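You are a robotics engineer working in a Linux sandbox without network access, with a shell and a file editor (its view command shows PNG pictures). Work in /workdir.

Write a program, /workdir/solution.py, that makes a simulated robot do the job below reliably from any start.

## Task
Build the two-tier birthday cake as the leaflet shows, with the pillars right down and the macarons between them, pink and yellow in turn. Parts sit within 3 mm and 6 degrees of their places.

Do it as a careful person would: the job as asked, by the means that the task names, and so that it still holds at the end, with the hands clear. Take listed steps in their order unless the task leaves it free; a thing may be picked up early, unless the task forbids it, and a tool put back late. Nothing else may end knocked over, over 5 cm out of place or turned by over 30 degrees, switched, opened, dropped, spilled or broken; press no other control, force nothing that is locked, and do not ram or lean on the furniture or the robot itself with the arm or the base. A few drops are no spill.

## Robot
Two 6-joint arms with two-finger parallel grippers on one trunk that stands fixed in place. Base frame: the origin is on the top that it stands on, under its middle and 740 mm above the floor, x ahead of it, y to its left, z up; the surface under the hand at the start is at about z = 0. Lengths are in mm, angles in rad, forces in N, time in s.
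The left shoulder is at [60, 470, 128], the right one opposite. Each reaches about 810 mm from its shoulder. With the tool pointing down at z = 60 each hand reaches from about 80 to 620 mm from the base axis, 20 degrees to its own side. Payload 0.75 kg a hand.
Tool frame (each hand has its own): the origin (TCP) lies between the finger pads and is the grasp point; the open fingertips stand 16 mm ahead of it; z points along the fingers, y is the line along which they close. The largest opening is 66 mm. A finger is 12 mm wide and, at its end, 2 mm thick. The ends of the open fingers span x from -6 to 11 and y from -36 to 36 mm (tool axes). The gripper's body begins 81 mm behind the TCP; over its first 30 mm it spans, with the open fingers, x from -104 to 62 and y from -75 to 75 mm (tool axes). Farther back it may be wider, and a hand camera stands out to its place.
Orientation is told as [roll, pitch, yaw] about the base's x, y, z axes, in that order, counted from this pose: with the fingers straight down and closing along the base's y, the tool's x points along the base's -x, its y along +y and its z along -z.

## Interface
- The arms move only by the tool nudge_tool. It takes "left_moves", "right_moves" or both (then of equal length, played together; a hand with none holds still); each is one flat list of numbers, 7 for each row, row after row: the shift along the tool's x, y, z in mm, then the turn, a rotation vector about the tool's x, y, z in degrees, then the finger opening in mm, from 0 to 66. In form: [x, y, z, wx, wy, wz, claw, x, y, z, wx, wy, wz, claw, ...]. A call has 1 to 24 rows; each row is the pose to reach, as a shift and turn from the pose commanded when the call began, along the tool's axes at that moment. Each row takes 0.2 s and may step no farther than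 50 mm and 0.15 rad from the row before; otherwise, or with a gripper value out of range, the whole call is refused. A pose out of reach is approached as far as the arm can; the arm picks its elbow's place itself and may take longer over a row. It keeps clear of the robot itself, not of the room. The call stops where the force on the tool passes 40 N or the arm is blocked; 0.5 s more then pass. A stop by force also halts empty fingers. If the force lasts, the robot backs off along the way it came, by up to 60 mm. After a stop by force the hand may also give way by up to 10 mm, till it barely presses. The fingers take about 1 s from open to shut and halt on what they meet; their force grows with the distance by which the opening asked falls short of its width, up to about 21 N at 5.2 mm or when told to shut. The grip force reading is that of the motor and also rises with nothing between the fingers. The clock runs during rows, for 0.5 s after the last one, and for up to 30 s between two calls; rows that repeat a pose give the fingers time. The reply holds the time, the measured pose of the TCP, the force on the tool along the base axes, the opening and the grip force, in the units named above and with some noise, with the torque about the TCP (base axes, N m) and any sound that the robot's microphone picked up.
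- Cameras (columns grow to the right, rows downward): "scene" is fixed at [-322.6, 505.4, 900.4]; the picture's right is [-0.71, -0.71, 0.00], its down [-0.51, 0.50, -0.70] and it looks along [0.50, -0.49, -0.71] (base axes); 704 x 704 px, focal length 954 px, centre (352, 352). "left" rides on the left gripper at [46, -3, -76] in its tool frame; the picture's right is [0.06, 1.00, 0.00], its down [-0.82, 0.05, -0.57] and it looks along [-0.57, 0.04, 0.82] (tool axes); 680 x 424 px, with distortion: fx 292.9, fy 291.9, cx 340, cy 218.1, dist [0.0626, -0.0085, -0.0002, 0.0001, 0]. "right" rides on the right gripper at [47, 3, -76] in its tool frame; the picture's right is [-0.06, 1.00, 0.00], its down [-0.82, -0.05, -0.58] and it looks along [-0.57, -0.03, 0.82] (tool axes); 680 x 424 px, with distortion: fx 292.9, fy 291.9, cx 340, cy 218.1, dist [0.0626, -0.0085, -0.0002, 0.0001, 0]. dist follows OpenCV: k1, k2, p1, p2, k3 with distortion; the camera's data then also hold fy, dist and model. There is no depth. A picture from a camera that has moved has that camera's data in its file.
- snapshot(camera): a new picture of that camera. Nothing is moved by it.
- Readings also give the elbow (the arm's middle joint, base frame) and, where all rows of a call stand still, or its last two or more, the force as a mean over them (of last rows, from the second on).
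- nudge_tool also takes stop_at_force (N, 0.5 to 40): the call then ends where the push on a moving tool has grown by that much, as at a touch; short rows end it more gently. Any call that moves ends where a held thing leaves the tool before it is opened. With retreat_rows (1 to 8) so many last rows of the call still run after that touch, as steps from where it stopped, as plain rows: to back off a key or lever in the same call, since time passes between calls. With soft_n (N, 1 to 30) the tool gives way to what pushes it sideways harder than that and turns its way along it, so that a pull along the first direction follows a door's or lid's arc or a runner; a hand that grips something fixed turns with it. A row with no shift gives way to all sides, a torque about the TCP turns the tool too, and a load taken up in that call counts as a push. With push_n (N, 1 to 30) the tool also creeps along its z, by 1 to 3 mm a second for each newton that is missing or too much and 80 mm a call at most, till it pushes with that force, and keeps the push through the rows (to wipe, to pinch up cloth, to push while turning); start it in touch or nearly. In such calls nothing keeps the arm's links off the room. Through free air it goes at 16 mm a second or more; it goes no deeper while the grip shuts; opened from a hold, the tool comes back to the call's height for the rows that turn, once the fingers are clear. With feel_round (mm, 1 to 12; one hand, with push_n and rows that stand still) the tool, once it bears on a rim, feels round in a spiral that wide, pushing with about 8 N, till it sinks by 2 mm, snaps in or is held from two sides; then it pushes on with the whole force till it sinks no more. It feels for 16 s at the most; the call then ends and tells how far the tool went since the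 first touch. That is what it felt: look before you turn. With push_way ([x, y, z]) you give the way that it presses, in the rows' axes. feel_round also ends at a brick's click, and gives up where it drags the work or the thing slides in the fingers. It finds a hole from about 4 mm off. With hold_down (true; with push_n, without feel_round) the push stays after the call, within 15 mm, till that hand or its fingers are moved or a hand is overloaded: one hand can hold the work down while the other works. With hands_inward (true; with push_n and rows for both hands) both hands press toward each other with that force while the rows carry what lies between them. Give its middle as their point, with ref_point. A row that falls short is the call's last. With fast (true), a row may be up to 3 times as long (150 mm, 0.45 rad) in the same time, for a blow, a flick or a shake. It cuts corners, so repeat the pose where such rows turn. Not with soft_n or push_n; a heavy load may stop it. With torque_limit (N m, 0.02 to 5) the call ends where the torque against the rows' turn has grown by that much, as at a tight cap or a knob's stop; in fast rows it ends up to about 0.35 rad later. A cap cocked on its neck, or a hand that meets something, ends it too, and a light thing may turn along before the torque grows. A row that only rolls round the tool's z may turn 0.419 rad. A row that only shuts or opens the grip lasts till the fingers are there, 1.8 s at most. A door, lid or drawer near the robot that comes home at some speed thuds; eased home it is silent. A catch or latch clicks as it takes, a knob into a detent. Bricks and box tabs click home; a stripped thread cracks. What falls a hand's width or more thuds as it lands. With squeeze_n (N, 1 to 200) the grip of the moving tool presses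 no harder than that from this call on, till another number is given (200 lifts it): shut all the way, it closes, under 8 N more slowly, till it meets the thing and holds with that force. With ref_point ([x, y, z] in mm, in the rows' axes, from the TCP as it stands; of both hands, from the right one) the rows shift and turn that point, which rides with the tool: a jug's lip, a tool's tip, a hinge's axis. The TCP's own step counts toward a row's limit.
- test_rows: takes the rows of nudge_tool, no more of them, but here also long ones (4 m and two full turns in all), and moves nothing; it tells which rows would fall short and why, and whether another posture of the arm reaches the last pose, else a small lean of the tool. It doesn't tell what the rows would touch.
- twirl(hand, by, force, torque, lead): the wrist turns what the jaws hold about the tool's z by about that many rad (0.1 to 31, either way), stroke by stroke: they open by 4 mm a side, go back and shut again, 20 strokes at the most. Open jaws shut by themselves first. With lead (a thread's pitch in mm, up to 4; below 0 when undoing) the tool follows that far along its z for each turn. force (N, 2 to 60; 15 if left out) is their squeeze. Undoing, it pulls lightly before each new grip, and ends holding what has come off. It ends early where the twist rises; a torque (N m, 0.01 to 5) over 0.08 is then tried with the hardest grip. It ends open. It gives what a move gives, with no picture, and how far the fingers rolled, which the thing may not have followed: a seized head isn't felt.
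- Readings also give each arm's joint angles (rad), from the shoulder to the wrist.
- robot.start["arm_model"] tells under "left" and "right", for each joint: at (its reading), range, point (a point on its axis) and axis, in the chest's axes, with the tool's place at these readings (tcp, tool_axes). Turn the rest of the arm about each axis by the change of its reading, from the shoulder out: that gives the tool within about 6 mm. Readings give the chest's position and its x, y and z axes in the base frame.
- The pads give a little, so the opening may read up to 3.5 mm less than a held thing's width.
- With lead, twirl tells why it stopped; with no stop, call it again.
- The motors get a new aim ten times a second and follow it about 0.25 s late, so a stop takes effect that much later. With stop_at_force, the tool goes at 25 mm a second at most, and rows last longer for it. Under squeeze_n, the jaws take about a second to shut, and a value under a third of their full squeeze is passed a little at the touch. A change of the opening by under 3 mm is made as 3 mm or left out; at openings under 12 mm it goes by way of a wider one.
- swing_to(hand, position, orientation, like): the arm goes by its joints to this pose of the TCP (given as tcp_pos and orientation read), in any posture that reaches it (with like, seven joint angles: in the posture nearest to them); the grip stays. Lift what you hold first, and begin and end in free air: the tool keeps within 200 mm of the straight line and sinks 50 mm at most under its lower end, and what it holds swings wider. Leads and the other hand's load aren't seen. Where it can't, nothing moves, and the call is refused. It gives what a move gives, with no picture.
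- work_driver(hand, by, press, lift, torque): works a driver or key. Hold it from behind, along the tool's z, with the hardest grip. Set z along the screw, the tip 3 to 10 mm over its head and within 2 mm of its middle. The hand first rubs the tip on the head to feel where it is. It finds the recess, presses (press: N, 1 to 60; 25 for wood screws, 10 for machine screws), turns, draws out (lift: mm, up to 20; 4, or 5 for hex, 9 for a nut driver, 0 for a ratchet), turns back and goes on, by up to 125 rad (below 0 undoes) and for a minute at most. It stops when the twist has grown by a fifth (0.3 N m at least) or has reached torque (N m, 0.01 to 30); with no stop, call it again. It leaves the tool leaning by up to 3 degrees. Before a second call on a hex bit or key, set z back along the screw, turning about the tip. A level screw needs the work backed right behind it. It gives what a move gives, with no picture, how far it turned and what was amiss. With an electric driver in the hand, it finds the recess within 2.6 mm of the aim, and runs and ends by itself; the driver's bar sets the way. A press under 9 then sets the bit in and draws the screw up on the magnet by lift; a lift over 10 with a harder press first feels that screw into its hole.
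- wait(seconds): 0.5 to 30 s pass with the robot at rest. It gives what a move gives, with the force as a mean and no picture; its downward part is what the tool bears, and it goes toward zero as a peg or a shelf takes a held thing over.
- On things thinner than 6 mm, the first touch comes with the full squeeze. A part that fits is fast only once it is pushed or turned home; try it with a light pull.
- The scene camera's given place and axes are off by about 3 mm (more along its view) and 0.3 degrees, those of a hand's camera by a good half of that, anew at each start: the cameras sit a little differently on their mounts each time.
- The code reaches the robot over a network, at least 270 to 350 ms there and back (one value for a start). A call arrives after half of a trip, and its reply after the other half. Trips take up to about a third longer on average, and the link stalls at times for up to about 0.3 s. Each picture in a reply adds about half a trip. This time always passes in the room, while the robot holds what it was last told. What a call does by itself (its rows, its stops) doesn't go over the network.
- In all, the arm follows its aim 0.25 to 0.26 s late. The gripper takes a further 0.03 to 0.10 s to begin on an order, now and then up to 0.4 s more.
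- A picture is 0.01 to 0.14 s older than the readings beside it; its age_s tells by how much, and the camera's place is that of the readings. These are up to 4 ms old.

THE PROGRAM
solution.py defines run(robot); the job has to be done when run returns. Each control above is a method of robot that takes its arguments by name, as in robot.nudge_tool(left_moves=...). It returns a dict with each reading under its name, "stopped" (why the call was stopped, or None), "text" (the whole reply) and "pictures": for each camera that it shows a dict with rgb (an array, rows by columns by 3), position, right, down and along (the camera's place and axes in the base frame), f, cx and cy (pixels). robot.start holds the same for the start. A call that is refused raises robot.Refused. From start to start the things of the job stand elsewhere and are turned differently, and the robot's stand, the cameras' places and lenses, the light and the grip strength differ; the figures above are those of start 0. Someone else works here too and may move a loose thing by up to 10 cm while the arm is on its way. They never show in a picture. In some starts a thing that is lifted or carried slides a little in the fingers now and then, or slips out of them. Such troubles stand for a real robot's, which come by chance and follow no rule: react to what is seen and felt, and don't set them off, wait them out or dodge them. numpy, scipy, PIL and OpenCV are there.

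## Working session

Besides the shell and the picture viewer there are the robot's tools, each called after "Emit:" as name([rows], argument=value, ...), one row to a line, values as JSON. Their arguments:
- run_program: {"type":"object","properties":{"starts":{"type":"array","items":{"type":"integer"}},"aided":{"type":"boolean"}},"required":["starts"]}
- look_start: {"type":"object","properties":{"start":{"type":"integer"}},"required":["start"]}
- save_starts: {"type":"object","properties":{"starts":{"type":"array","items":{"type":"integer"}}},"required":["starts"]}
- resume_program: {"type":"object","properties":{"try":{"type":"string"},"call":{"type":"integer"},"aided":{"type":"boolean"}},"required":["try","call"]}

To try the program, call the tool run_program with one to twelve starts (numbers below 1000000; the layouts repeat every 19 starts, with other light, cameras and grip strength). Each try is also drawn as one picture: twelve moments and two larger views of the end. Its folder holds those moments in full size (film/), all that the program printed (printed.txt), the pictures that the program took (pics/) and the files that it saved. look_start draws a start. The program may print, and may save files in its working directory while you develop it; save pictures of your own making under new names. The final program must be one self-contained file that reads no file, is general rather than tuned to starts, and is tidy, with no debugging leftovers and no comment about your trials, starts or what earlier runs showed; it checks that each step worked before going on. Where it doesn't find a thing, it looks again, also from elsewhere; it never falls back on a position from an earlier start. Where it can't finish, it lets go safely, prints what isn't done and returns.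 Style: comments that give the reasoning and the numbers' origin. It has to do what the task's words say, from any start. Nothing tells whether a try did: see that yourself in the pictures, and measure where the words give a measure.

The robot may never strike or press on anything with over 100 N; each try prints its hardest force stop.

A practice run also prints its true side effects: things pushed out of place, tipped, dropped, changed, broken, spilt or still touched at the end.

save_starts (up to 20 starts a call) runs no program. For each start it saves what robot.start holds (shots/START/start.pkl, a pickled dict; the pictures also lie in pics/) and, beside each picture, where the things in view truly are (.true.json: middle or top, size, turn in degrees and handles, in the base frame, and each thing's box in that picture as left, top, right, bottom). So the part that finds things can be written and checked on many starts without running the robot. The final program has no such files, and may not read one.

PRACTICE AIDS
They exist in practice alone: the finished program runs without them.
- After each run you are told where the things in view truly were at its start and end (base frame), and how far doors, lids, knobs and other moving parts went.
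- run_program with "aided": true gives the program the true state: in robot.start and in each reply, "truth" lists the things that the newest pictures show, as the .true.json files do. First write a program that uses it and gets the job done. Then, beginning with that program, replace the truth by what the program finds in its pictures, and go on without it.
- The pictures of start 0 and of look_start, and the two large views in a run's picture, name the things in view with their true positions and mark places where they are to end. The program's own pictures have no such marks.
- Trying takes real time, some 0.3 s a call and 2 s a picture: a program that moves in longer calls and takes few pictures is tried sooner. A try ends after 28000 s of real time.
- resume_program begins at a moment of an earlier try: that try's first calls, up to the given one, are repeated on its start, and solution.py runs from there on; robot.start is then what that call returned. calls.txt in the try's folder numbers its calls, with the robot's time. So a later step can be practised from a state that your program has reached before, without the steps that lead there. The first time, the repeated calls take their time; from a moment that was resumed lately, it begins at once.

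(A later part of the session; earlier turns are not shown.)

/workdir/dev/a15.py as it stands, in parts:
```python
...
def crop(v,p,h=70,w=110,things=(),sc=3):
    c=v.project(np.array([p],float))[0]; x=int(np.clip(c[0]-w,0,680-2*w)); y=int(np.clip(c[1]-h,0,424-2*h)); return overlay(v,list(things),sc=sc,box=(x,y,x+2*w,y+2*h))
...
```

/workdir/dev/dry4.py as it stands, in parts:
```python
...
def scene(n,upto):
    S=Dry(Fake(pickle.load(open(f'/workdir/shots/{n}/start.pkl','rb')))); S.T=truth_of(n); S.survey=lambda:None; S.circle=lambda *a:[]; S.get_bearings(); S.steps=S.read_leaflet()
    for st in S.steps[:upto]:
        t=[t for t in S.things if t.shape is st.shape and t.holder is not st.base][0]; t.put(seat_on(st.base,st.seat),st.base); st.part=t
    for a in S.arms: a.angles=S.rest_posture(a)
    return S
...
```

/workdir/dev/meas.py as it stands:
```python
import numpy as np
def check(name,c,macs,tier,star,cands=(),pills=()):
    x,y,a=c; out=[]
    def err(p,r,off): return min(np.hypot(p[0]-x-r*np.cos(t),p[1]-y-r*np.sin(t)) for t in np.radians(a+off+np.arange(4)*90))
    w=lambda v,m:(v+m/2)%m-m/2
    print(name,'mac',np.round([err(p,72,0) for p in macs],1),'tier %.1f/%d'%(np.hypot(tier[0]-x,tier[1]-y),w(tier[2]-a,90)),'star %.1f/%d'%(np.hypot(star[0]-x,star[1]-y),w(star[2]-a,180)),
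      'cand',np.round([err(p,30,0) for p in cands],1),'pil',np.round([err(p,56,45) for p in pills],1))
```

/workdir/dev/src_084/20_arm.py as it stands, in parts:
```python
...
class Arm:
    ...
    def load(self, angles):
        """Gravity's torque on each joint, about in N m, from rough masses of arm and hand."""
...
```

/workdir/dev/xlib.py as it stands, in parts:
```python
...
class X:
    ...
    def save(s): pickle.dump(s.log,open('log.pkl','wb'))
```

```bash
cd /workdir && sed -n 2022,2187p solution.py
```

```text
# A part may be 3 mm and 6 degrees off. At first only two thirds of that is let pass, since the
# measuring errs too; a part that has been set more than once has to pass with more.
LEEWAYS = (0.66, 0.66, 0.8, 0.9, 1.0)


class Step:
    """One part of the leaflet's steps: what goes where on which cake."""

    def __init__(self, shape, base, place, spin=0.0):
        self.shape, self.base, self.seat = shape, base, pose(place - UP * shape.spike, about_z(spin))
        self.part, self.tries = None, 0

    @property
    def done(self):
        if self.part is None or self.part.holder is not self.base:
            return False
        sideways, rise, angle = mismatch(self.part, self.part.frame(), seat_on(self.base, self.seat))
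        leeway = LEEWAYS[min(self.tries, len(LEEWAYS) - 1)]
        # A part in a hole, or on the pillars, can only be right or far off; a macaron can lie anywhere.
        if self.shape.spike:
            return max(sideways, rise) < 5 and angle < 6 * max(leeway, self.shape is not STAR)
        return sideways < 3 * leeway and rise < 5 and angle < 6


class Builder(Handler):
    def __init__(self, robot):
        super().__init__(robot)
        self.steps, self.step = [], None
        self.setbacks = []       # the step at which each of them came

    def read_leaflet(self):
        """Pillars, macarons, top tier, star, candles. Of like parts the far ones go first, while the way is free."""
        def far_first(places, arm):
            return sorted(places, key=lambda place: -length(apply(self.cake.frame(), place) - arm.shoulder))

        steps = [Step(PILLAR, self.cake, hole) for hole in far_first(PILLAR_HOLES, self.left)]
        for place in far_first(ring(MACARON_RING, CAKE_TOP, 4), self.right):
            steps.append(Step(MACARONS["pink" if abs(place[1]) > 1 else "yellow"], self.cake, place))
        steps.append(Step(TIER, self.cake, UP * (CAKE_TOP - PILLAR.spike + PILLAR.long + TIER.spike)))
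        steps.append(Step(STAR, self.tier, STAR_HOLE, np.pi / 2))
        return steps + [Step(CANDLE, self.tier, CANDLE_HOLES[k]) for k in (0, 3, 1, 2)]

    def next_step(self):
        """The first that is not done. What is under the top tier is out of reach once that is on."""
        if any(arm.held for arm in self.arms):
            return self.step
        steps = [step for step in self.steps if step.base is self.tier or self.tier.holder is not self.cake]
        return next((step for step in steps if not step.done and step.tries <= len(LEEWAYS)), None)

    def stopovers(self, step):
        """Where a part can wait for another grip: the star turned in its hole, other parts in a free seat."""
        if step.shape is STAR:
            return [step.seat @ pose(axes=about_z(spin)) for spin in np.radians([90, 60, 120, 30, 150])]
        return [other.seat for other in self.steps if other.shape is step.shape and other is not step and not other.done]

    def plan(self, step):
        """The part, the arm, the tool's pose and the seat to go to: its own, or a stopover if that is much easier."""
        placed = [other.part for other in self.steps if other.done]
        parts = [thing for thing in self.things if thing.shape is step.shape and thing not in placed]
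        if not parts or step.base not in self.things:
            raise Trouble(f"a {step.shape.name} or its place is not to be seen")
        # A part that is on the cake but not in its place would be in the way.
        parts = [part for part in parts if part.holder is step.base] or parts
        score, choice = self.choose_pick(parts, seat_on(step.base, step.seat))
        found = (score, choice and (*choice, step.seat))
        for seat in self.stopovers(step):
            if found[0] < ENOUGH_GAP - 2 - STOPOVER:
                waiting = Thing(step.shape, seat_on(step.base, seat), step.base)
                onward = self.choose_pick([waiting], seat_on(step.base, step.seat), found[0] + STOPOVER, parts)[0]
                score, choice = self.choose_pick(parts, waiting.frame(), found[0] + STOPOVER) if onward > NONE[0] else NONE
                found = best([found, (min(score, onward) - STOPOVER, choice and (*choice, seat))])
        if found[1] is None:
            raise Trouble(f"neither hand can bring a {step.shape.name} to its place")
        return found[1]

    def do(self, step):
        arm, seat = next((arm for arm in self.arms if arm.held), None), step.seat
        if arm is None and step.shape is TIER:
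            arm = self.pick_tier(seat_on(step.base, seat))
        elif arm is None:
            thing, arm, tool, seat = self.plan(step)
            self.pick(arm, thing, tool)
        if step.shape is not TIER:
            seats = (seat for seat in [seat, step.seat] + self.stopovers(step)
                     if best_setting(arm, self.room(), step.shape, seat_on(step.base, seat), inverse(arm.held.local)) is not NONE)
            seat = next(seats, None)
        if seat is None:
            self.lay_aside(arm)
            raise Trouble(f"the {step.shape.name} cannot be set down as it is held")
        for other in self.steps:
            other.part = arm.held if other is step else None if other.part is arm.held else other.part
        self.set_down(arm, step.base, seat)
        step.tries += 1
        self.left.shunned, self.right.shunned = [], []

    def inspect(self, base):
        parts = [step.part for step in self.steps if step.base is base]
        top = base.place + UP * (CAKE_TOP + 60 if base is self.cake else TIER_TOP + 100)
        self.check_seats(self.circle(top, ((-0.8, 0.6), (0.8, 0.6)), (190, 240, 290)), base, [part for part in parts if part])

    def work(self):
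        """Does the steps in their order, with a look at all that is done before the top tier and at the end."""
        inspected = False
        while True:
            self.step = step = self.next_step()
            if not inspected and (step is None or step.shape is TIER and self.tier.holder is None):
                self.inspect(self.tier if step is None else self.cake)
                inspected = True
            elif step is None:
                return
            else:
                self.do(step)
                inspected = False

    def recover(self):
        """After a setback: feels what the hands still hold, and looks at everything anew."""
        self.take(self.robot.wait(seconds=0.5))
        for arm in self.arms:
            if arm.held and not self.holds(arm, arm.held.shape):
                self.things.remove(arm.held)
                arm.held.put(NOWHERE)
                arm.held = None
        for arm in self.arms:
            if arm.held and (self.setbacks.count(self.step) > 2 or droop_in(arm) > MOST_DROOP):
                self.lay_aside(arm)
            if not arm.held:
                self.rest(arm)
                arm.opening = WIDE_OPEN
        self.take_stock(self.survey())

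    def build(self):
        while len(self.setbacks) < SETBACKS:
            try:
                if self.steps:
                    self.recover()
                else:
                    for arm in self.arms:
                        self.anchor(arm)
                    for arm in self.arms:
                        self.rest(arm)
                    self.get_bearings()
                    self.steps = self.read_leaflet()
                return self.work()
            except (Trouble, self.robot.Refused) as trouble:
                print(f"Setback: {trouble}")
                self.setbacks.append(self.step)
                for arm in self.arms:
                    arm.shunned.append(arm.tool)

    def leave(self):
        """Lets go of what is still held, takes the hands away and tells what is not done."""
        for arm in self.arms:
            try:
                if arm.held:
                    self.lay_aside(arm)
                self.rest(arm)
            except (Trouble, self.robot.Refused) as trouble:
                print(f"The {arm.side} hand is not clear: {trouble}")
        undone = [step.shape.name for step in self.steps if not step.done] if self.steps else ["everything"]
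        print("Not done: " + ", ".join(undone) if undone else "The cake is built.")


def run(robot):
    builder = Builder(robot)
    builder.build()
    builder.leave()
```

```bash
cd /workdir && python3 - <<'E'
from PIL import Image, ImageDraw
import glob, json, numpy as np
C={162:(319,-41),163:(323,7),164:(316,-49),165:(318,-31),166:(203,-37),167:(254,-12),168:(239,-4),169:(311,50),170:(189,-10),171:(265,-46),172:(299,59),173:(292,-92)}
sheet=Image.new('RGB',(4*380,3*440))
for i,(k,c) in enumerate(C.items()):
    f=sorted(glob.glob(f'runs/084_start{k}/film/*.png'))[-1]
    im=Image.open(f).convert('RGB')
    j=json.load(open(sorted(glob.glob(f'runs/084_start{k}/pics/*scene.json'))[0]))
    p=np.array([c[0],c[1],120.])-np.array(j['position'])
    z=p@np.array(j['along']); s=im.size[0]/704
    u=(j['cx']+j['f']*(p@np.array(j['right']))/z)*s; v=(j['cy']+j['f']*(p@np.array(j['down']))/z)*s
    w=115*s*1000/z; h=w*440/380
    t=im.crop((int(u-w),int(v-h),int(u+w),int(v+h))).resize((380,440),Image.LANCZOS)
    ImageDraw.Draw(t).text((5,5),str(k),fill=(255,255,0))
    sheet.paste(t,((i%4)*380,(i//4)*440))
sheet.save('dev/ends084.png'); print(im.size)
E
```

```text
(640, 400)
```

```bash
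cd /workdir && python3 - <<'E'
from PIL import Image, ImageDraw
import glob, json, numpy as np
C={162:(319,-41),163:(323,7),164:(316,-49),165:(318,-31),166:(203,-37),167:(254,-12),168:(239,-4),169:(311,50),170:(189,-10),171:(265,-46),172:(299,59),173:(292,-92)}
sheet=Image.new('RGB',(4*380,3*440))
for i,(k,c) in enumerate(C.items()):
    f=sorted(glob.glob(f'runs/084_start{k}/film/*.png'))[-1]
    im=Image.open(f).convert('RGB').crop((120,0,520,400))
    j=json.load(open(sorted(glob.glob(f'runs/084_start{k}/pics/*scene.json'))[0]))
    p=np.array([c[0],c[1],120.])-np.array(j['position'])
    z=p@np.array(j['along']); s=400/704
    u=(j['cx']+j['f']*(p@np.array(j['right']))/z)*s; v=(j['cy']+j['f']*(p@np.array(j['down']))/z)*s
    w=135*s*j['f']/z; h=w*440/380
    t=im.crop((int(u-w),int(v-h),int(u+w),int(v+h))).resize((380,440),Image.LANCZOS)
    ImageDraw.Draw(t).text((5,5),str(k),fill=(255,255,0))
    sheet.paste(t,((i%4)*380,(i//4)*440))
sheet.save('dev/ends084.png'); print(im.size)
E
```

```text
(400, 400)
```

View /workdir/dev/ends084.png

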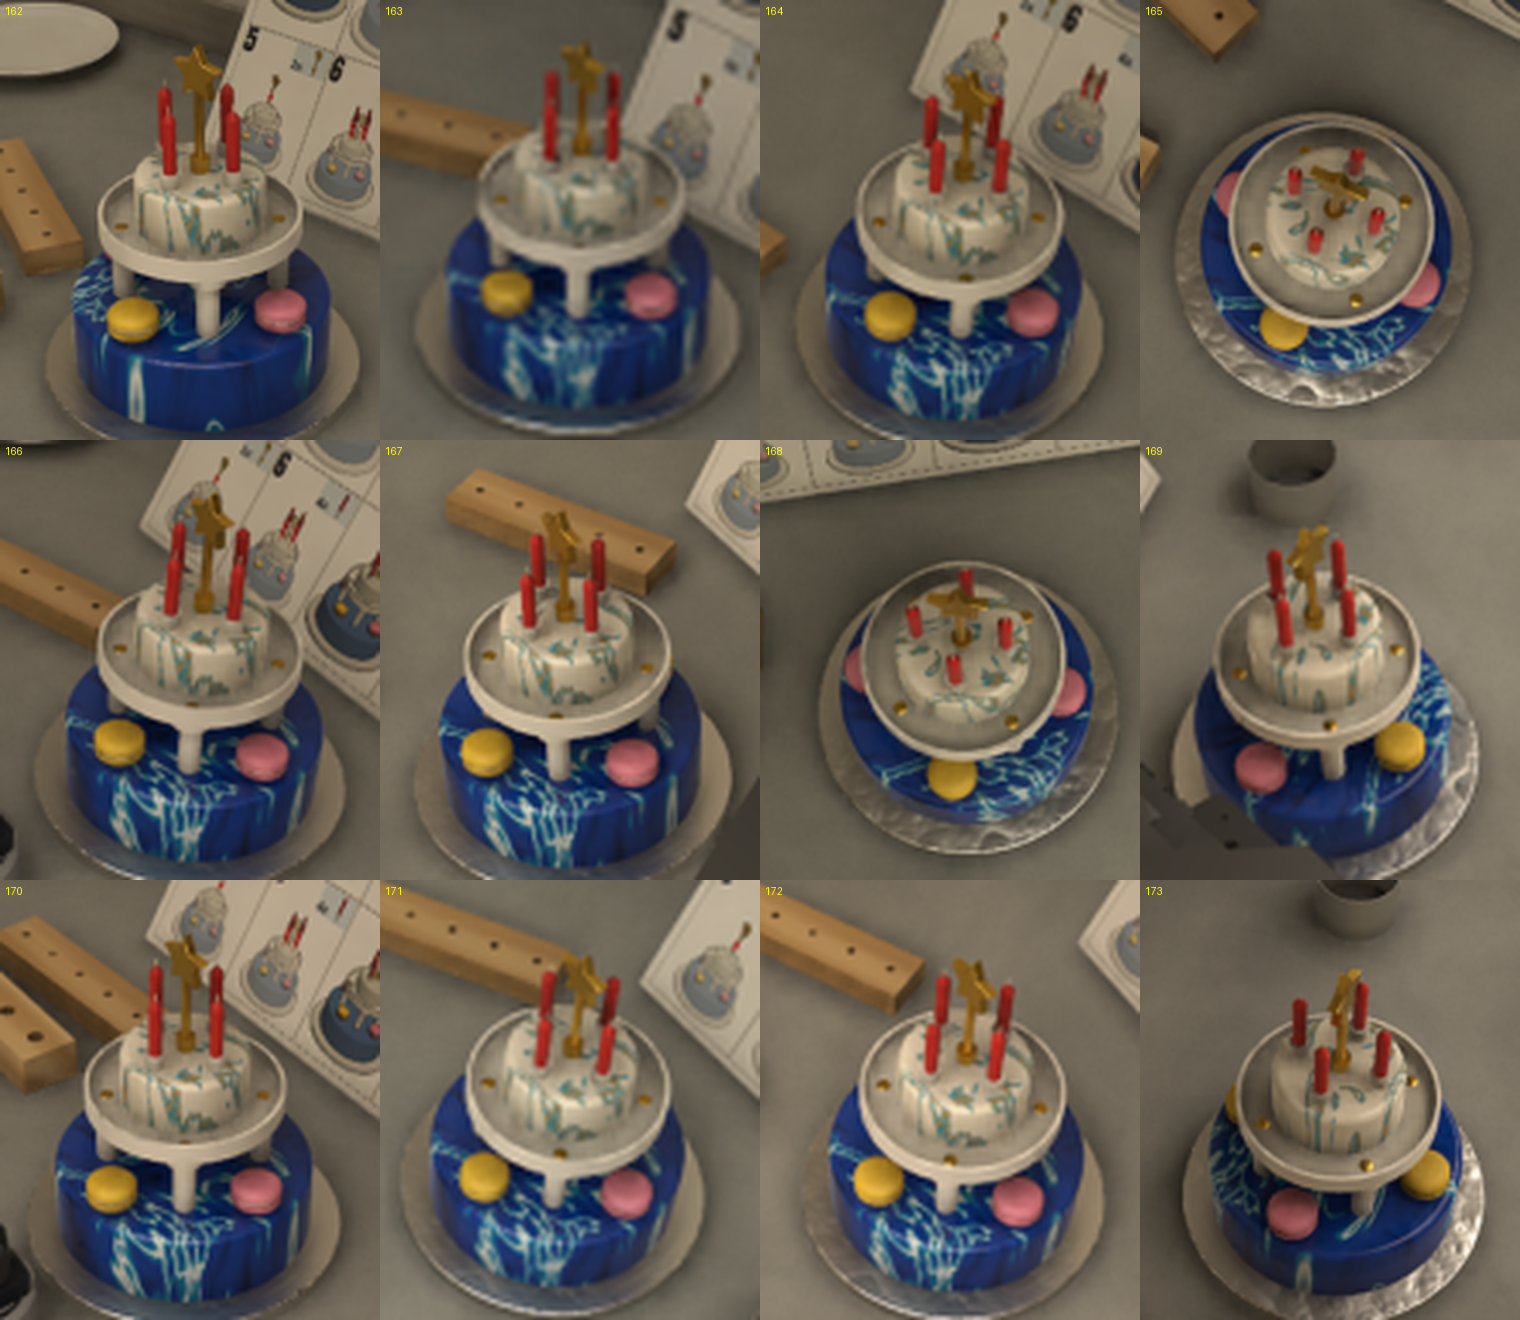

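Emit:
run_program(starts=[174,175,176,177,178,179,180,192,211,230,5003,70021])

```text
start 174: the program ran to its end; ended at 951 s after 530 calls; force stops 0; side effects: none; picture: runs/086_start174/film.png
truly, at the start (base frame, mm): large blue cake middle [328.0, 19.0, 35.0], turned -87.0 degrees; white cake pillar middle [191.0, 356.0, 59.0], turned -99.0 degrees; white cake pillar middle [184.0, 312.0, 59.0], turned -99.0 degrees; white cake pillar middle [176.0, 267.0, 59.0], turned -99.0 degrees; white cake pillar middle [169.0, 223.0, 59.0], turned -99.0 degrees; pink macaron middle [94.0, -97.0, 11.0], turned -152.0 degrees; yellow macaron middle [136.0, -255.0, 11.0], turned -123.0 degrees; pink macaron middle [268.0, -364.0, 11.0], turned -86.0 degrees; yellow macaron middle [210.0, -200.0, 11.0], turned -115.0 degrees; small white cake middle [315.0, -212.0, 69.0], turned -92.0 degrees; red candle middle [290.0, 344.0, 45.0], turned -90.0 degrees; red candle middle [291.0, 304.0, 45.0], turned -90.0 degrees; red candle middle [291.0, 224.0, 45.0], turned -90.0 degrees; red candle middle [291.0, 184.0, 45.0], turned -90.0 degrees; gold star topper middle [433.0, 282.0, 6.0], turned -87.0 degrees; candle block middle [291.0, 264.0, 13.0], turned -90.0 degrees
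truly, at the end (base frame, mm): large blue cake middle [328.0, 19.0, 35.0], turned -87.0 degrees; white cake pillar middle [370.0, -19.0, 67.0], turned -90.0 degrees; white cake pillar middle [291.0, -23.0, 67.0], turned -56.0 degrees; white cake pillar middle [286.0, 57.0, 67.0], turned -27.0 degrees; yellow macaron middle [399.0, 23.0, 81.0], turned -161.0 degrees; pink macaron middle [332.0, -52.0, 81.0], turned -114.0 degrees; yellow macaron middle [257.0, 16.0, 81.0], turned -123.0 degrees; small white cake middle [328.0, 18.0, 141.0], turned -87.0 degrees; red candle middle [357.0, 20.0, 186.0], turned -57.0 degrees; red candle middle [326.0, 49.0, 186.0], turned 3.0 degrees; red candle middle [297.0, 17.0, 186.0], turned 138.0 degrees; red candle middle [329.0, -11.0, 186.0], turned -26.0 degrees; gold star topper middle [327.0, 18.0, 204.0], turned 95.0 degrees; pillar block middle [179.0, 289.0, 18.0], turned -99.0 degrees; candle block middle [291.0, 262.0, 13.0], turned -90.0 degrees; steel riser ring middle [315.0, -212.0, 25.0], turned -92.0 degrees
The cake is built.

start 175: the program ran to its end; ended at 990 s after 555 calls; force stops 0; side effects: none; picture: runs/086_start175/film.png
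truly, at the start (base frame, mm): large blue cake middle [368.0, 6.0, 35.0], turned -96.0 degrees; white cake pillar middle [318.0, 321.0, 59.0], turned -85.0 degrees; white cake pillar middle [322.0, 276.0, 59.0], turned -85.0 degrees; white cake pillar middle [325.0, 232.0, 59.0], turned -85.0 degrees; white cake pillar middle [329.0, 187.0, 59.0], turned -85.0 degrees; pink macaron middle [137.0, -96.0, 11.0], turned -107.0 degrees; yellow macaron middle [203.0, -185.0, 11.0], turned -84.0 degrees; pink macaron middle [381.0, -388.0, 11.0], turned 115.0 degrees; yellow macaron middle [270.0, -257.0, 11.0], turned -82.0 degrees; small white cake middle [370.0, -272.0, 69.0], turned -71.0 degrees; red candle middle [422.0, 332.0, 45.0], turned -82.0 degrees; red candle middle [428.0, 293.0, 45.0], turned -82.0 degrees; red candle middle [439.0, 213.0, 45.0], turned -82.0 degrees; red candle middle [445.0, 174.0, 45.0], turned -82.0 degrees; gold star topper middle [304.0, 435.0, 6.0], turned -116.0 degrees; steel riser ring middle [370.0, -272.0, 25.0], turned -71.0 degrees
truly, at the end (base frame, mm): large blue cake middle [368.0, 6.0, 35.0], turned -96.0 degrees; white cake pillar middle [403.0, -37.0, 67.0], turned -65.0 degrees; white cake pillar middle [324.0, -29.0, 67.0], turned -81.0 degrees; white cake pillar middle [332.0, 49.0, 67.0], turned -111.0 degrees; pink macaron middle [375.0, 77.0, 81.0], turned -129.0 degrees; yellow macaron middle [439.0, 0.0, 81.0], turned -149.0 degrees; yellow macaron middle [296.0, 11.0, 81.0], turned -72.0 degrees; small white cake middle [367.0, 6.0, 141.0], turned -96.0 degrees; red candle middle [396.0, 2.0, 186.0], turned -80.0 degrees; red candle middle [364.0, -25.0, 186.0], turned -21.0 degrees; red candle middle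 [369.0, 35.0, 186.0], turned -35.0 degrees; red candle middle [337.0, 9.0, 186.0], turned -126.0 degrees; gold star topper middle [367.0, 6.0, 204.0], turned 85.0 degrees; steel riser ring middle [370.0, -272.0, 25.0], turned -71.0 degrees; pillar block middle [323.0, 254.0, 18.0], turned -85.0 degrees; candle block middle [434.0, 254.0, 13.0], turned -82.0 degrees
The cake is built.

start 176: the program ran to its end; ended at 1212 s after 617 calls; force stops 0; side effects: none; picture: runs/086_start176/film.png
truly, at the start (base frame, mm): large blue cake middle [223.0, 12.0, 35.0], turned -90.0 degrees; white cake pillar middle [133.0, 321.0, 59.0], turned -60.0 degrees; white cake pillar middle [156.0, 282.0, 59.0], turned -60.0 degrees; white cake pillar middle [179.0, 243.0, 59.0], turned -60.0 degrees; white cake pillar middle [202.0, 204.0, 59.0], turned -60.0 degrees; pink macaron middle [119.0, -168.0, 11.0], turned -81.0 degrees; yellow macaron middle [236.0, -153.0, 11.0], turned 92.0 degrees; pink macaron middle [61.0, -297.0, 11.0], turned -10.0 degrees; yellow macaron middle [289.0, -360.0, 11.0], turned -66.0 degrees; small white cake middle [277.0, -246.0, 69.0], turned -93.0 degrees; red candle middle [283.0, 365.0, 45.0], turned -85.0 degrees; red candle middle [286.0, 326.0, 45.0], turned -85.0 degrees; red candle middle [293.0, 246.0, 45.0], turned -85.0 degrees; red candle middle [297.0, 206.0, 45.0], turned -85.0 degrees; gold star topper middle [393.0, 118.0, 6.0], turned -39.0 degrees; candle block middle [290.0, 286.0, 13.0], turned -85.0 degrees
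truly, at the end (base frame, mm): large blue cake middle [223.0, 12.0, 35.0], turned -90.0 degrees; white cake pillar middle [183.0, -28.0, 67.0], turned 168.0 degrees; white cake pillar middle [263.0, -28.0, 67.0], turned 151.0 degrees; yellow macaron middle [152.0, 12.0, 81.0], turned 151.0 degrees; pink macaron middle [223.0, -60.0, 81.0], turned -168.0 degrees; yellow macaron middle [296.0, 12.0, 81.0], turned 113.0 degrees; small white cake middle [223.0, 11.0, 141.0], turned -90.0 degrees; red candle middle [223.0, -19.0, 186.0], turned 100.0 degrees; red candle middle [223.0, 41.0, 186.0], turned 16.0 degrees; red candle middle [193.0, 11.0, 186.0], turned 90.0 degrees; red candle middle [253.0, 11.0, 186.0], turned 15.0 degrees; gold star topper middle [223.0, 11.0, 204.0], turned 89.0 degrees; candle block middle [289.0, 286.0, 13.0], turned -85.0 degrees; steel riser ring middle [277.0, -246.0, 25.0], turned -93.0 degrees; pillar block middle [168.0, 262.0, 18.0], turned -60.0 degrees; lid middle [590.0, -550.0, 93.0], turned -102.0 degrees
Setback: the pink macaron is not where it was
The cake is built.

start 177: the program ran to its end; ended at 1010 s after 548 calls; force stops 0; side effects: none; picture: runs/086_start177/film.png
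truly, at the start (base frame, mm): large blue cake middle [364.0, -35.0, 35.0], turned -86.0 degrees; white cake pillar middle [331.0, 317.0, 59.0], turned -101.0 degrees; white cake pillar middle [323.0, 273.0, 59.0], turned -101.0 degrees; white cake pillar middle [314.0, 228.0, 59.0], turned -101.0 degrees; white cake pillar middle [306.0, 184.0, 59.0], turned -101.0 degrees; pink macaron middle [164.0, -135.0, 11.0], turned -165.0 degrees; yellow macaron middle [301.0, -239.0, 11.0], turned -99.0 degrees; pink macaron middle [303.0, -451.0, 11.0], turned -94.0 degrees; yellow macaron middle [172.0, -341.0, 11.0], turned -64.0 degrees; small white cake middle [384.0, -292.0, 69.0], turned -96.0 degrees; red candle middle [432.0, 297.0, 45.0], turned -82.0 degrees; red candle middle [438.0, 258.0, 45.0], turned -82.0 degrees; red candle middle [450.0, 178.0, 45.0], turned -82.0 degrees; red candle middle [455.0, 139.0, 45.0], turned -82.0 degrees; gold star topper middle [230.0, 171.0, 6.0], turned -5.0 degrees; steel riser ring middle [384.0, -292.0, 25.0], turned -96.0 degrees
truly, at the end (base frame, mm): large blue cake middle [364.0, -35.0, 35.0], turned -86.0 degrees; white cake pillar middle [322.0, 2.0, 67.0], turned -146.0 degrees; white cake pillar middle [401.0, 8.0, 67.0], turned 94.0 degrees; pink macaron middle [358.0, 36.0, 81.0], turned -176.0 degrees; yellow macaron middle [293.0, -39.0, 81.0], turned -64.0 degrees; yellow macaron middle [435.0, -29.0, 81.0], turned 135.0 degrees; small white cake middle [364.0, -35.0, 141.0], turned -86.0 degrees; red candle middle [393.0, -33.0, 186.0], turned -70.0 degrees; red candle middle [361.0, -5.0, 186.0], turned -25.0 degrees; red candle middle [334.0, -37.0, 186.0], turned -101.0 degrees; red candle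 middle [366.0, -65.0, 186.0], turned -86.0 degrees; gold star topper middle [364.0, -35.0, 203.0], turned 94.0 degrees; steel riser ring middle [384.0, -292.0, 25.0], turned -96.0 degrees; pillar block middle [318.0, 251.0, 18.0], turned -100.0 degrees; candle block middle [443.0, 219.0, 13.0], turned -82.0 degrees
The cake is built.

start 178: the program ran to its end; ended at 993 s after 504 calls; force stops 0; side effects: none; picture: runs/086_start178/film.png
truly, at the start (base frame, mm): large blue cake middle [243.0, 63.0, 35.0], turned -94.0 degrees; white cake pillar middle [182.0, 365.0, 59.0], turned -74.0 degrees; white cake pillar middle [194.0, 321.0, 59.0], turned -74.0 degrees; white cake pillar middle [206.0, 278.0, 59.0], turned -74.0 degrees; white cake pillar middle [218.0, 235.0, 59.0], turned -74.0 degrees; pink macaron middle [146.0, -119.0, 11.0], turned -65.0 degrees; yellow macaron middle [210.0, -155.0, 11.0], turned -82.0 degrees; pink macaron middle [260.0, -353.0, 11.0], turned -49.0 degrees; yellow macaron middle [146.0, -215.0, 11.0], turned -157.0 degrees; small white cake middle [329.0, -174.0, 69.0], turned -70.0 degrees; red candle middle [337.0, 417.0, 45.0], turned -95.0 degrees; red candle middle [334.0, 377.0, 45.0], turned -95.0 degrees; red candle middle [327.0, 297.0, 45.0], turned -95.0 degrees; red candle middle [323.0, 257.0, 45.0], turned -95.0 degrees; gold star topper middle [429.0, 378.0, 6.0], turned -177.0 degrees; candle block middle [330.0, 337.0, 13.0], turned -95.0 degrees
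truly, at the end (base frame, mm): large blue cake middle [243.0, 63.0, 35.0], turned -94.0 degrees; white cake pillar middle [279.0, 21.0, 67.0], turned 146.0 degrees; pink macaron middle [248.0, 135.0, 81.0], turned -83.0 degrees; pink macaron middle [238.0, -9.0, 81.0], turned -83.0 degrees; yellow macaron middle [172.0, 67.0, 81.0], turned 76.0 degrees; small white cake middle [242.0, 62.0, 141.0], turned -94.0 degrees; red candle middle [212.0, 64.0, 186.0], turned 86.0 degrees; red candle middle [241.0, 32.0, 186.0], turned -107.0 degrees; red candle middle [244.0, 92.0, 186.0], turned 70.0 degrees; red candle middle [272.0, 60.0, 186.0], turned -4.0 degrees; gold star topper middle [242.0, 62.0, 204.0], turned 89.0 degrees; candle block middle [330.0, 337.0, 13.0], turned -95.0 degrees; pillar block middle [198.0, 300.0, 18.0], turned -73.0 degrees; steel riser ring middle [329.0, -174.0, 25.0], turned -70.0 degrees; lid middle [640.0, -500.0, 93.0], turned -102.0 degrees
The cake is built.

start 179: the program ran to its end; ended at 964 s after 542 calls; force stops 0; side effects: none; picture: runs/086_start179/film.png
truly, at the start (base frame, mm): large blue cake middle [310.0, 0.0, 35.0], turned -90.0 degrees; white cake pillar middle [169.0, 345.0, 59.0], turned -92.0 degrees; white cake pillar middle [168.0, 300.0, 59.0], turned -92.0 degrees; white cake pillar middle [166.0, 255.0, 59.0], turned -92.0 degrees; white cake pillar middle [164.0, 210.0, 59.0], turned -92.0 degrees; pink macaron middle [122.0, -129.0, 11.0], turned -169.0 degrees; yellow macaron middle [159.0, -238.0, 11.0], turned -95.0 degrees; pink macaron middle [119.0, -348.0, 11.0], turned -79.0 degrees; yellow macaron middle [210.0, -335.0, 11.0], turned -124.0 degrees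; small white cake middle [329.0, -261.0, 69.0], turned -113.0 degrees; red candle middle [393.0, 324.0, 45.0], turned -117.0 degrees; red candle middle [375.0, 288.0, 45.0], turned -117.0 degrees; red candle middle [339.0, 217.0, 45.0], turned -117.0 degrees; red candle middle [321.0, 181.0, 45.0], turned -117.0 degrees; gold star topper middle [268.0, 311.0, 6.0], turned 163.0 degrees; steel riser ring middle [329.0, -261.0, 25.0], turned -113.0 degrees
truly, at the end (base frame, mm): large blue cake middle [310.0, 0.0, 35.0], turned -90.0 degrees; white cake pillar middle [271.0, -40.0, 67.0], turned -60.0 degrees; white cake pillar middle [270.0, 39.0, 67.0], turned -75.0 degrees; pink macaron middle [309.0, 71.0, 81.0], turned -168.0 degrees; yellow macaron middle [237.0, 1.0, 81.0], turned 100.0 degrees; pink macaron middle [309.0, -73.0, 81.0], turned 131.0 degrees; small white cake middle [310.0, 0.0, 141.0], turned -90.0 degrees; red candle middle [340.0, 0.0, 186.0], turned -104.0 degrees; red candle middle [279.0, 0.0, 186.0], turned 91.0 degrees; red candle middle [310.0, -30.0, 186.0], turned -31.0 degrees; red candle middle [309.0, 30.0, 186.0], turned -44.0 degrees; gold star topper middle [310.0, 0.0, 204.0], turned 92.0 degrees; steel riser ring middle [329.0, -261.0, 25.0], turned -113.0 degrees; pillar block middle [166.0, 277.0, 18.0], turned -92.0 degrees; candle block middle [358.0, 252.0, 13.0], turned -117.0 degrees
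The cake is built.

start 180: the program ran to its end; ended at 1033 s after 572 calls; force stops 0; side effects: none; picture: runs/086_start180/film.png
truly, at the start (base frame, mm): large blue cake middle [350.0, 57.0, 35.0], turned -88.0 degrees; white cake pillar middle [203.0, 370.0, 59.0], turned -80.0 degrees; white cake pillar middle [211.0, 326.0, 59.0], turned -80.0 degrees; white cake pillar middle [219.0, 282.0, 59.0], turned -80.0 degrees; white cake pillar middle [227.0, 238.0, 59.0], turned -80.0 degrees; pink macaron middle [169.0, -30.0, 11.0], turned 86.0 degrees; yellow macaron middle [221.0, -125.0, 11.0], turned -88.0 degrees; pink macaron middle [208.0, -304.0, 11.0], turned -112.0 degrees; yellow macaron middle [346.0, -294.0, 11.0], turned -81.0 degrees; small white cake middle [387.0, -197.0, 69.0], turned -127.0 degrees; red candle middle [358.0, 431.0, 45.0], turned -92.0 degrees; red candle middle [357.0, 391.0, 45.0], turned -92.0 degrees; red candle middle [355.0, 311.0, 45.0], turned -92.0 degrees; red candle middle [353.0, 271.0, 45.0], turned -92.0 degrees; gold star topper middle [475.0, 270.0, 6.0], turned 174.0 degrees; candle block middle [356.0, 351.0, 13.0], turned -92.0 degrees
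truly, at the end (base frame, mm): large blue cake middle [350.0, 57.0, 35.0], turned -88.0 degrees; white cake pillar middle [312.0, 16.0, 67.0], turned 78.0 degrees; pink macaron middle [346.0, 129.0, 81.0], turned 73.0 degrees; yellow macaron middle [279.0, 54.0, 81.0], turned -117.0 degrees; pink macaron middle [353.0, -16.0, 81.0], turned -154.0 degrees; small white cake middle [349.0, 56.0, 141.0], turned -88.0 degrees; red candle middle [319.0, 55.0, 186.0], turned 32.0 degrees; red candle middle [348.0, 86.0, 186.0], turned 47.0 degrees; red candle middle [379.0, 58.0, 186.0], turned -57.0 degrees; red candle middle [351.0, 27.0, 186.0], turned 63.0 degrees; gold star topper middle [349.0, 56.0, 204.0], turned 92.0 degrees; pillar block middle [214.0, 304.0, 18.0], turned -80.0 degrees; candle block middle [356.0, 351.0, 13.0], turned -92.0 degrees; steel riser ring middle [387.0, -197.0, 25.0], turned -127.0 degrees
The cake is built.

start 192: the program ran to its end; ended at 1062 s after 567 calls; force stops 0; side effects: none; picture: runs/086_start192/film.png
truly, at the start (base frame, mm): large blue cake middle [292.0, -92.0, 35.0], turned 86.0 degrees; white cake pillar middle [302.0, 218.0, 59.0], turned -84.0 degrees; white cake pillar middle [307.0, 174.0, 59.0], turned -84.0 degrees; white cake pillar middle [312.0, 129.0, 59.0], turned -84.0 degrees; white cake pillar middle [317.0, 84.0, 59.0], turned -84.0 degrees; pink macaron middle [260.0, -258.0, 11.0], turned -117.0 degrees; yellow macaron middle [357.0, -297.0, 11.0], turned -61.0 degrees; pink macaron middle [197.0, -382.0, 11.0], turned -125.0 degrees; yellow macaron middle [281.0, -448.0, 11.0], turned -112.0 degrees; small white cake middle [380.0, -386.0, 69.0], turned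 -110.0 degrees; red candle middle [398.0, 249.0, 45.0], turned -86.0 degrees; red candle middle [401.0, 209.0, 45.0], turned -86.0 degrees; red candle middle [406.0, 129.0, 45.0], turned -86.0 degrees; red candle middle [409.0, 89.0, 45.0], turned -86.0 degrees; gold star topper middle [491.0, -70.0, 6.0], turned 39.0 degrees; pillar block middle [309.0, 151.0, 18.0], turned -84.0 degrees
truly, at the end (base frame, mm): large blue cake middle [292.0, -92.0, 35.0], turned 86.0 degrees; white cake pillar middle [250.0, -128.0, 67.0], turned -81.0 degrees; yellow macaron middle [221.0, -87.0, 81.0], turned 8.0 degrees; pink macaron middle [288.0, -163.0, 81.0], turned 179.0 degrees; yellow macaron middle [363.0, -98.0, 81.0], turned 142.0 degrees; small white cake middle [292.0, -92.0, 141.0], turned -94.0 degrees; red candle middle [322.0, -95.0, 186.0], turned -79.0 degrees; red candle middle [294.0, -63.0, 186.0], turned -34.0 degrees; red candle middle [262.0, -91.0, 186.0], turned -35.0 degrees; red candle middle [290.0, -123.0, 186.0], turned -18.0 degrees; gold star topper middle [292.0, -92.0, 204.0], turned 85.0 degrees; steel riser ring middle [380.0, -386.0, 25.0], turned -110.0 degrees; pillar block middle [307.0, 152.0, 18.0], turned -84.0 degrees; candle block middle [403.0, 169.0, 13.0], turned -85.0 degrees
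Setback: the pink macaron is not where it was
The cake is built.

start 211: the program ran to its end; ended at 1018 s after 549 calls; force stops 0; side effects: none; picture: runs/086_start211/film.png
truly, at the start (base frame, mm): large blue cake middle [292.0, -92.0, 35.0], turned 86.0 degrees; white cake pillar middle [302.0, 218.0, 59.0], turned -84.0 degrees; white cake pillar middle [307.0, 174.0, 59.0], turned -84.0 degrees; white cake pillar middle [312.0, 129.0, 59.0], turned -84.0 degrees; white cake pillar middle [317.0, 84.0, 59.0], turned -84.0 degrees; pink macaron middle [260.0, -258.0, 11.0], turned -117.0 degrees; yellow macaron middle [357.0, -297.0, 11.0], turned -61.0 degrees; pink macaron middle [197.0, -382.0, 11.0], turned -125.0 degrees; yellow macaron middle [281.0, -448.0, 11.0], turned -112.0 degrees; small white cake middle [380.0, -386.0, 69.0], turned -110.0 degrees; red candle middle [398.0, 249.0, 45.0], turned -86.0 degrees; red candle middle [401.0, 209.0, 45.0], turned -86.0 degrees; red candle middle [406.0, 129.0, 45.0], turned -86.0 degrees; red candle middle [409.0, 89.0, 45.0], turned -86.0 degrees; gold star topper middle [491.0, -70.0, 6.0], turned 39.0 degrees; pillar block middle [309.0, 151.0, 18.0], turned -84.0 degrees
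truly, at the end (base frame, mm): large blue cake middle [292.0, -92.0, 35.0], turned 86.0 degrees; white cake pillar middle [250.0, -129.0, 67.0], turned -79.0 degrees; white cake pillar middle [335.0, -55.0, 67.0], turned -49.0 degrees; white cake pillar middle [255.0, -50.0, 67.0], turned -124.0 degrees; pink macaron middle [297.0, -19.0, 81.0], turned -167.0 degrees; yellow macaron middle [222.0, -87.0, 81.0], turned -172.0 degrees; pink macaron middle [287.0, -163.0, 81.0], turned 81.0 degrees; yellow macaron middle [364.0, -96.0, 81.0], turned 5.0 degrees; small white cake middle [293.0, -92.0, 141.0], turned -93.0 degrees; red candle middle [323.0, -93.0, 186.0], turned -78.0 degrees; red candle middle [294.0, -62.0, 186.0], turned -33.0 degrees; red candle middle [263.0, -90.0, 186.0], turned -33.0 degrees; red candle middle [291.0, -122.0, 186.0], turned -19.0 degrees; gold star topper middle [293.0, -91.0, 204.0], turned 87.0 degrees; steel riser ring middle [380.0, -386.0, 25.0], turned -110.0 degrees; pillar block middle [309.0, 152.0, 18.0], turned -84.0 degrees
The cake is built.

start 230: the program ran to its end; ended at 983 s after 527 calls; force stops 0; side effects: none; picture: runs/086_start230/film.png
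truly, at the start (base frame, mm): large blue cake middle [292.0, -92.0, 35.0], turned 86.0 degrees; white cake pillar middle [302.0, 218.0, 59.0], turned -84.0 degrees; white cake pillar middle [307.0, 174.0, 59.0], turned -84.0 degrees; white cake pillar middle [312.0, 129.0, 59.0], turned -84.0 degrees; white cake pillar middle [317.0, 84.0, 59.0], turned -84.0 degrees; pink macaron middle [260.0, -258.0, 11.0], turned -117.0 degrees; yellow macaron middle [357.0, -297.0, 11.0], turned -61.0 degrees; pink macaron middle [197.0, -382.0, 11.0], turned -125.0 degrees; yellow macaron middle [281.0, -448.0, 11.0], turned -112.0 degrees; small white cake middle [381.0, -386.0, 69.0], turned -110.0 degrees; red candle middle [398.0, 249.0, 45.0], turned -86.0 degrees; red candle middle [401.0, 209.0, 45.0], turned -86.0 degrees; red candle middle [406.0, 129.0, 45.0], turned -86.0 degrees; red candle middle [409.0, 89.0, 45.0], turned -86.0 degrees; gold star topper middle [491.0, -70.0, 6.0], turned 39.0 degrees; steel riser ring middle [381.0, -386.0, 25.0], turned -110.0 degrees
truly, at the end (base frame, mm): large blue cake middle [292.0, -92.0, 35.0], turned 86.0 degrees; white cake pillar middle [329.0, -134.0, 67.0], turned -18.0 degrees; white cake pillar middle [250.0, -128.0, 67.0], turned -79.0 degrees; yellow macaron middle [221.0, -87.0, 81.0], turned 8.0 degrees; pink macaron middle [286.0, -163.0, 81.0], turned 80.0 degrees; yellow macaron middle [364.0, -98.0, 81.0], turned 141.0 degrees; small white cake middle [291.0, -92.0, 141.0], turned -94.0 degrees; red candle middle [322.0, -95.0, 186.0], turned -78.0 degrees; red candle middle [293.0, -63.0, 186.0], turned -34.0 degrees; red candle middle [262.0, -90.0, 186.0], turned -34.0 degrees; red candle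 middle [289.0, -122.0, 186.0], turned -19.0 degrees; gold star topper middle [291.0, -92.0, 204.0], turned 87.0 degrees; steel riser ring middle [381.0, -386.0, 25.0], turned -110.0 degrees; pillar block middle [309.0, 153.0, 18.0], turned -84.0 degrees; candle block middle [403.0, 168.0, 13.0], turned -86.0 degrees
The cake is built.

start 5003: the program ran to its end; ended at 1063 s after 569 calls; force stops 0; side effects: none; picture: runs/086_start5003/film.png
truly, at the start (base frame, mm): large blue cake middle [364.0, -35.0, 35.0], turned -86.0 degrees; white cake pillar middle [331.0, 317.0, 59.0], turned -101.0 degrees; white cake pillar middle [323.0, 273.0, 59.0], turned -101.0 degrees; white cake pillar middle [314.0, 228.0, 59.0], turned -101.0 degrees; white cake pillar middle [306.0, 184.0, 59.0], turned -101.0 degrees; pink macaron middle [164.0, -135.0, 11.0], turned -165.0 degrees; yellow macaron middle [301.0, -239.0, 11.0], turned -99.0 degrees; pink macaron middle [303.0, -451.0, 11.0], turned -94.0 degrees; yellow macaron middle [172.0, -341.0, 11.0], turned -64.0 degrees; small white cake middle [384.0, -292.0, 69.0], turned -96.0 degrees; red candle middle [438.0, 258.0, 45.0], turned -82.0 degrees; red candle middle [450.0, 178.0, 45.0], turned -82.0 degrees; red candle middle [455.0, 139.0, 45.0], turned -82.0 degrees; gold star topper middle [230.0, 171.0, 6.0], turned -5.0 degrees; pillar block middle [318.0, 250.0, 18.0], turned -101.0 degrees; candle block middle [444.0, 218.0, 13.0], turned -82.0 degrees
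truly, at the end (base frame, mm): large blue cake middle [364.0, -35.0, 35.0], turned -86.0 degrees; white cake pillar middle [322.0, 2.0, 67.0], turned -146.0 degrees; pink macaron middle [359.0, 35.0, 81.0], turned -176.0 degrees; yellow macaron middle [294.0, -39.0, 81.0], turned 115.0 degrees; pink macaron middle [370.0, -107.0, 81.0], turned -90.0 degrees; small white cake middle [364.0, -35.0, 141.0], turned -86.0 degrees; red candle middle [394.0, -33.0, 186.0], turned -71.0 degrees; red candle middle [362.0, -5.0, 186.0], turned -26.0 degrees; red candle middle [334.0, -37.0, 186.0], turned -116.0 degrees; red candle middle [367.0, -65.0, 186.0], turned -86.0 degrees; gold star topper middle [365.0, -35.0, 204.0], turned 95.0 degrees; pillar block middle [319.0, 250.0, 18.0], turned -101.0 degrees; steel riser ring middle [384.0, -292.0, 25.0], turned -96.0 degrees; candle block middle [443.0, 218.0, 13.0], turned -82.0 degrees
The cake is built.

start 70021: the program ran to its end; ended at 1010 s after 547 calls; force stops 0; side effects: none; picture: runs/086_start70021/film.png
truly, at the start (base frame, mm): large blue cake middle [364.0, -35.0, 35.0], turned -86.0 degrees; white cake pillar middle [331.0, 317.0, 59.0], turned -101.0 degrees; white cake pillar middle [323.0, 272.0, 59.0], turned -101.0 degrees; white cake pillar middle [314.0, 228.0, 59.0], turned -101.0 degrees; white cake pillar middle [306.0, 184.0, 59.0], turned -101.0 degrees; pink macaron middle [164.0, -135.0, 11.0], turned -165.0 degrees; yellow macaron middle [301.0, -239.0, 11.0], turned -99.0 degrees; pink macaron middle [303.0, -451.0, 11.0], turned -94.0 degrees; yellow macaron middle [172.0, -341.0, 11.0], turned -64.0 degrees; small white cake middle [384.0,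 -292.0, 69.0], turned -96.0 degrees; red candle middle [432.0, 297.0, 45.0], turned -82.0 degrees; red candle middle [438.0, 257.0, 45.0], turned -82.0 degrees; red candle middle [450.0, 178.0, 45.0], turned -82.0 degrees; red candle middle [455.0, 139.0, 45.0], turned -82.0 degrees; gold star topper middle [230.0, 171.0, 6.0], turned -5.0 degrees; pillar block middle [318.0, 250.0, 18.0], turned -101.0 degrees
truly, at the end (base frame, mm): large blue cake middle [364.0, -35.0, 35.0], turned -86.0 degrees; white cake pillar middle [322.0, 2.0, 67.0], turned -146.0 degrees; white cake pillar middle [401.0, 8.0, 67.0], turned 93.0 degrees; pink macaron middle [359.0, 37.0, 81.0], turned -176.0 degrees; yellow macaron middle [292.0, -40.0, 81.0], turned -65.0 degrees; yellow macaron middle [435.0, -29.0, 81.0], turned 135.0 degrees; small white cake middle [364.0, -35.0, 141.0], turned -85.0 degrees; red candle middle [394.0, -33.0, 184.0], turned -69.0 degrees; red candle middle [362.0, -5.0, 184.0], turned -25.0 degrees; red candle middle [335.0, -37.0, 184.0], turned -116.0 degrees; red candle middle [367.0, -65.0, 184.0], turned -86.0 degrees; gold star topper middle [365.0, -35.0, 202.0], turned 96.0 degrees; pillar block middle [318.0, 251.0, 18.0], turned -100.0 degrees; steel riser ring middle [384.0, -292.0, 25.0], turned -96.0 degrees; candle block middle [444.0, 218.0, 13.0], turned -82.0 degrees
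The cake is built.
```

```bash
cd /workdir && cat > dev/m086.py <<'E'
from meas import check
check(174,(328,19,-87),[(399,23),(332,-52),(257,16)],(328,18,-87),(327,18,95),[(357,20),(326,49),(297,17),(329,-11)],[(370,-19),(291,-23),(286,57)])
check(175,(368,6,-96),[(375,77),(439,0),(296,11)],(367,6,-96),(367,6,85),[(396,2),(364,-25),(369,35),(337,9)],[(403,-37),(324,-29),(332,49)])
check(176,(223,12,-90),[(152,12),(223,-60),(296,12)],(223,11,-90),(223,11,89),[(223,-19),(223,41),(193,11),(253,11)],[(183,-28),(263,-28)])
check(177,(364,-35,-86),[(358,36),(293,-39),(435,-29)],(364,-35,-86),(364,-35,94),[(393,-33),(361,-5),(334,-37),(366,-65)],[(322,2),(401,8)])
check(178,(243,63,-94),[(248,135),(238,-9),(172,67)],(242,62,-94),(242,62,89),[(212,64),(241,32),(244,92),(272,60)],[(279,21)])
check(179,(310,0,-90),[(309,71),(237,1),(309,-73)],(310,0,-90),(310,0,92),[(340,0),(279,0),(310,-30),(309,30)],[(271,-40),(270,39)])
check(180,(350,57,-88),[(346,129),(279,54),(353,-16)],(349,56,-88),(349,56,92),[(319,55),(348,86),(379,58),(351,27)],[(312,16)])
check(192,(292,-92,86),[(221,-87),(288,-163),(363,-98)],(292,-92,-94),(292,-92,85),[(322,-95),(294,-63),(262,-91),(290,-123)],[(250,-128)])
check(211,(292,-92,86),[(297,-19),(222,-87),(287,-163),(364,-96)],(293,-92,-93),(293,-91,87),[(323,-93),(294,-62),(263,-90),(291,-122)],[(250,-129),(335,-55),(255,-50)])
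check(230,(292,-92,86),[(221,-87),(286,-163),(364,-98)],(291,-92,-94),(291,-92,87),[(322,-95),(293,-63),(262,-90),(289,-122)],[(329,-134),(250,-128)])
check(5003,(364,-35,-86),[(359,35),(294,-39),(370,-107)],(364,-35,-86),(365,-35,95),[(394,-33),(362,-5),(334,-37),(367,-65)],[(322,2)])
check(70021,(364,-35,-86),[(359,37),(292,-40),(435,-29)],(364,-35,-85),(365,-35,96),[(394,-33),(362,-5),(335,-37),(367,-65)],[(322,2),(401,8)])
E
cd dev && python3 m086.py; cd ..; grep -n -i "squash\|dent\|squeez" solution.py
```

```text
174 mac [0.9 0.9 1.2] tier 1.0/0 star 1.4/2 cand [1.1 0.4 1.1 0.6] pil [0.7 0.6 0.7]
175 mac [0.8 1.6 2.6] tier 1.0/0 star 1.0/1 cand [2.  1.4 2.3 1.2] pil [0.6 0.5 0.9]
176 mac [1. 0. 1.] tier 1.0/0 star 1.0/-1 cand [1. 1. 1. 1.] pil [0.6 0.6]
177 mac [1.3 1.3 1.3] tier 0.0/0 star 0.0/0 cand [0.9 0.9 0.1 0.1] pil [0.4 0.8]
178 mac [0.2 0.2 1.3] tier 1.4/0 star 1.4/3 cand [1.5 1.1 1.4 1.3] pil [0.8]
179 mac [1.4 1.4 1.4] tier 0.0/0 star 0.0/2 cand [0. 1. 0. 1.] pil [0.7 0.7]
180 mac [1.5 1.1 1.2] tier 1.4/0 star 1.4/0 cand [1.4 1.4 1.  0.1] pil [0.2]
192 mac [0.8 1.3 1.3] tier 0.0/0 star 0.0/-1 cand [0.9 0.9 1.1 1.1] pil [0.8]
211 mac [1.2 1.8 0.8 1. ] tier 1.0/1 star 1.4/1 cand [1.5 0.1 0.9 1.1] pil [0.4 0.8 0.4]
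230 mac [0.8 1.3 1. ] tier 1.0/0 star 1.0/1 cand [0.9 1.4 0.1 0.9] pil [0.4 0.8]
5003 mac [1.8 2.1 1. ] tier 0.0/0 star 1.0/1 cand [0.1 0.1 0.1 0.9] pil [0.4]
70021 mac [0.2 0.2 1.3] tier 0.0/1 star 1.0/2 cand [0.1 0.1 0.9 0.9] pil [0.4 0.8]
185:        self.squeeze = reply[side + "_gripper_force"]
431:        """Works the fingers alone. A limit on their squeeze lasts until another is given."""
608:    The correction's seventh number is the share by which the thing is squashed along its z.
616:    def put(self, frame, holder=None, squash=0.0):
619:        self.error = Unknown(np.r_[np.zeros(6), squash], SURE)
623:        self.rough, squash = self.local, self.error.value[6]
627:        self.error = Unknown(np.r_[np.zeros(6), squash], np.r_[SURE[:6], 0.04 if squash > 0.01 else SURE[6]])
644:        """Its frame, flattened by the squash, which leaves the level 8 mm up in place."""
645:        squash = self.error.value[6]
646:        return self.frame(views) @ pose(UP * 8 * squash, np.diag([1, 1, 1 - squash]))
1559:            squash = thing.error.value[6]
1568:                thing.put(*found[1], squash)
1645:# N of squeeze. Cake and macarons dent from 7 N on, and the fingers yield only to 2 N more than their limit.
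1646:FULL_SQUEEZE, MACARON_SQUEEZE, LIFTING_SQUEEZE, CARRYING_SQUEEZE = 200.0, 4.0, 5.2, 6.2
1648:CARRIED_SQUASH = 0.19   # the tier is this much lower while it hangs in the fingers, and springs back
1659:    thing.put(arm.tool @ local, arm, CARRIED_SQUASH * arm.keeps_level)
1680:    """A seat's pose in the base frame; it sinks with its base's squash."""
1748:    def shut_on(self, arm, thing, squeeze):
1750:        self.grip(arm, 0, squeeze_n=squeeze)
1817:        self.shut_on(arm, thing, FULL_SQUEEZE if shape in RODS else MACARON_SQUEEZE)
1848:        self.grip(arm, LOOSE_ON_PLATE, squeeze_n=LIFTING_SQUEEZE)
1850:        self.shut_on(arm, self.tier, LIFTING_SQUEEZE)
1854:        self.grip(arm, 0, squeeze_n=CARRYING_SQUEEZE)
1871:        self.tier.put(arm.tool @ arm.hold[0], arm, CARRIED_SQUASH)
1891:        self.tier.put(shifted(self.riser.frame(), UP * RISER_TOP), squash=0.02)
1997:        where the part is held up, well before that dents the cake; then it goes back."""
```

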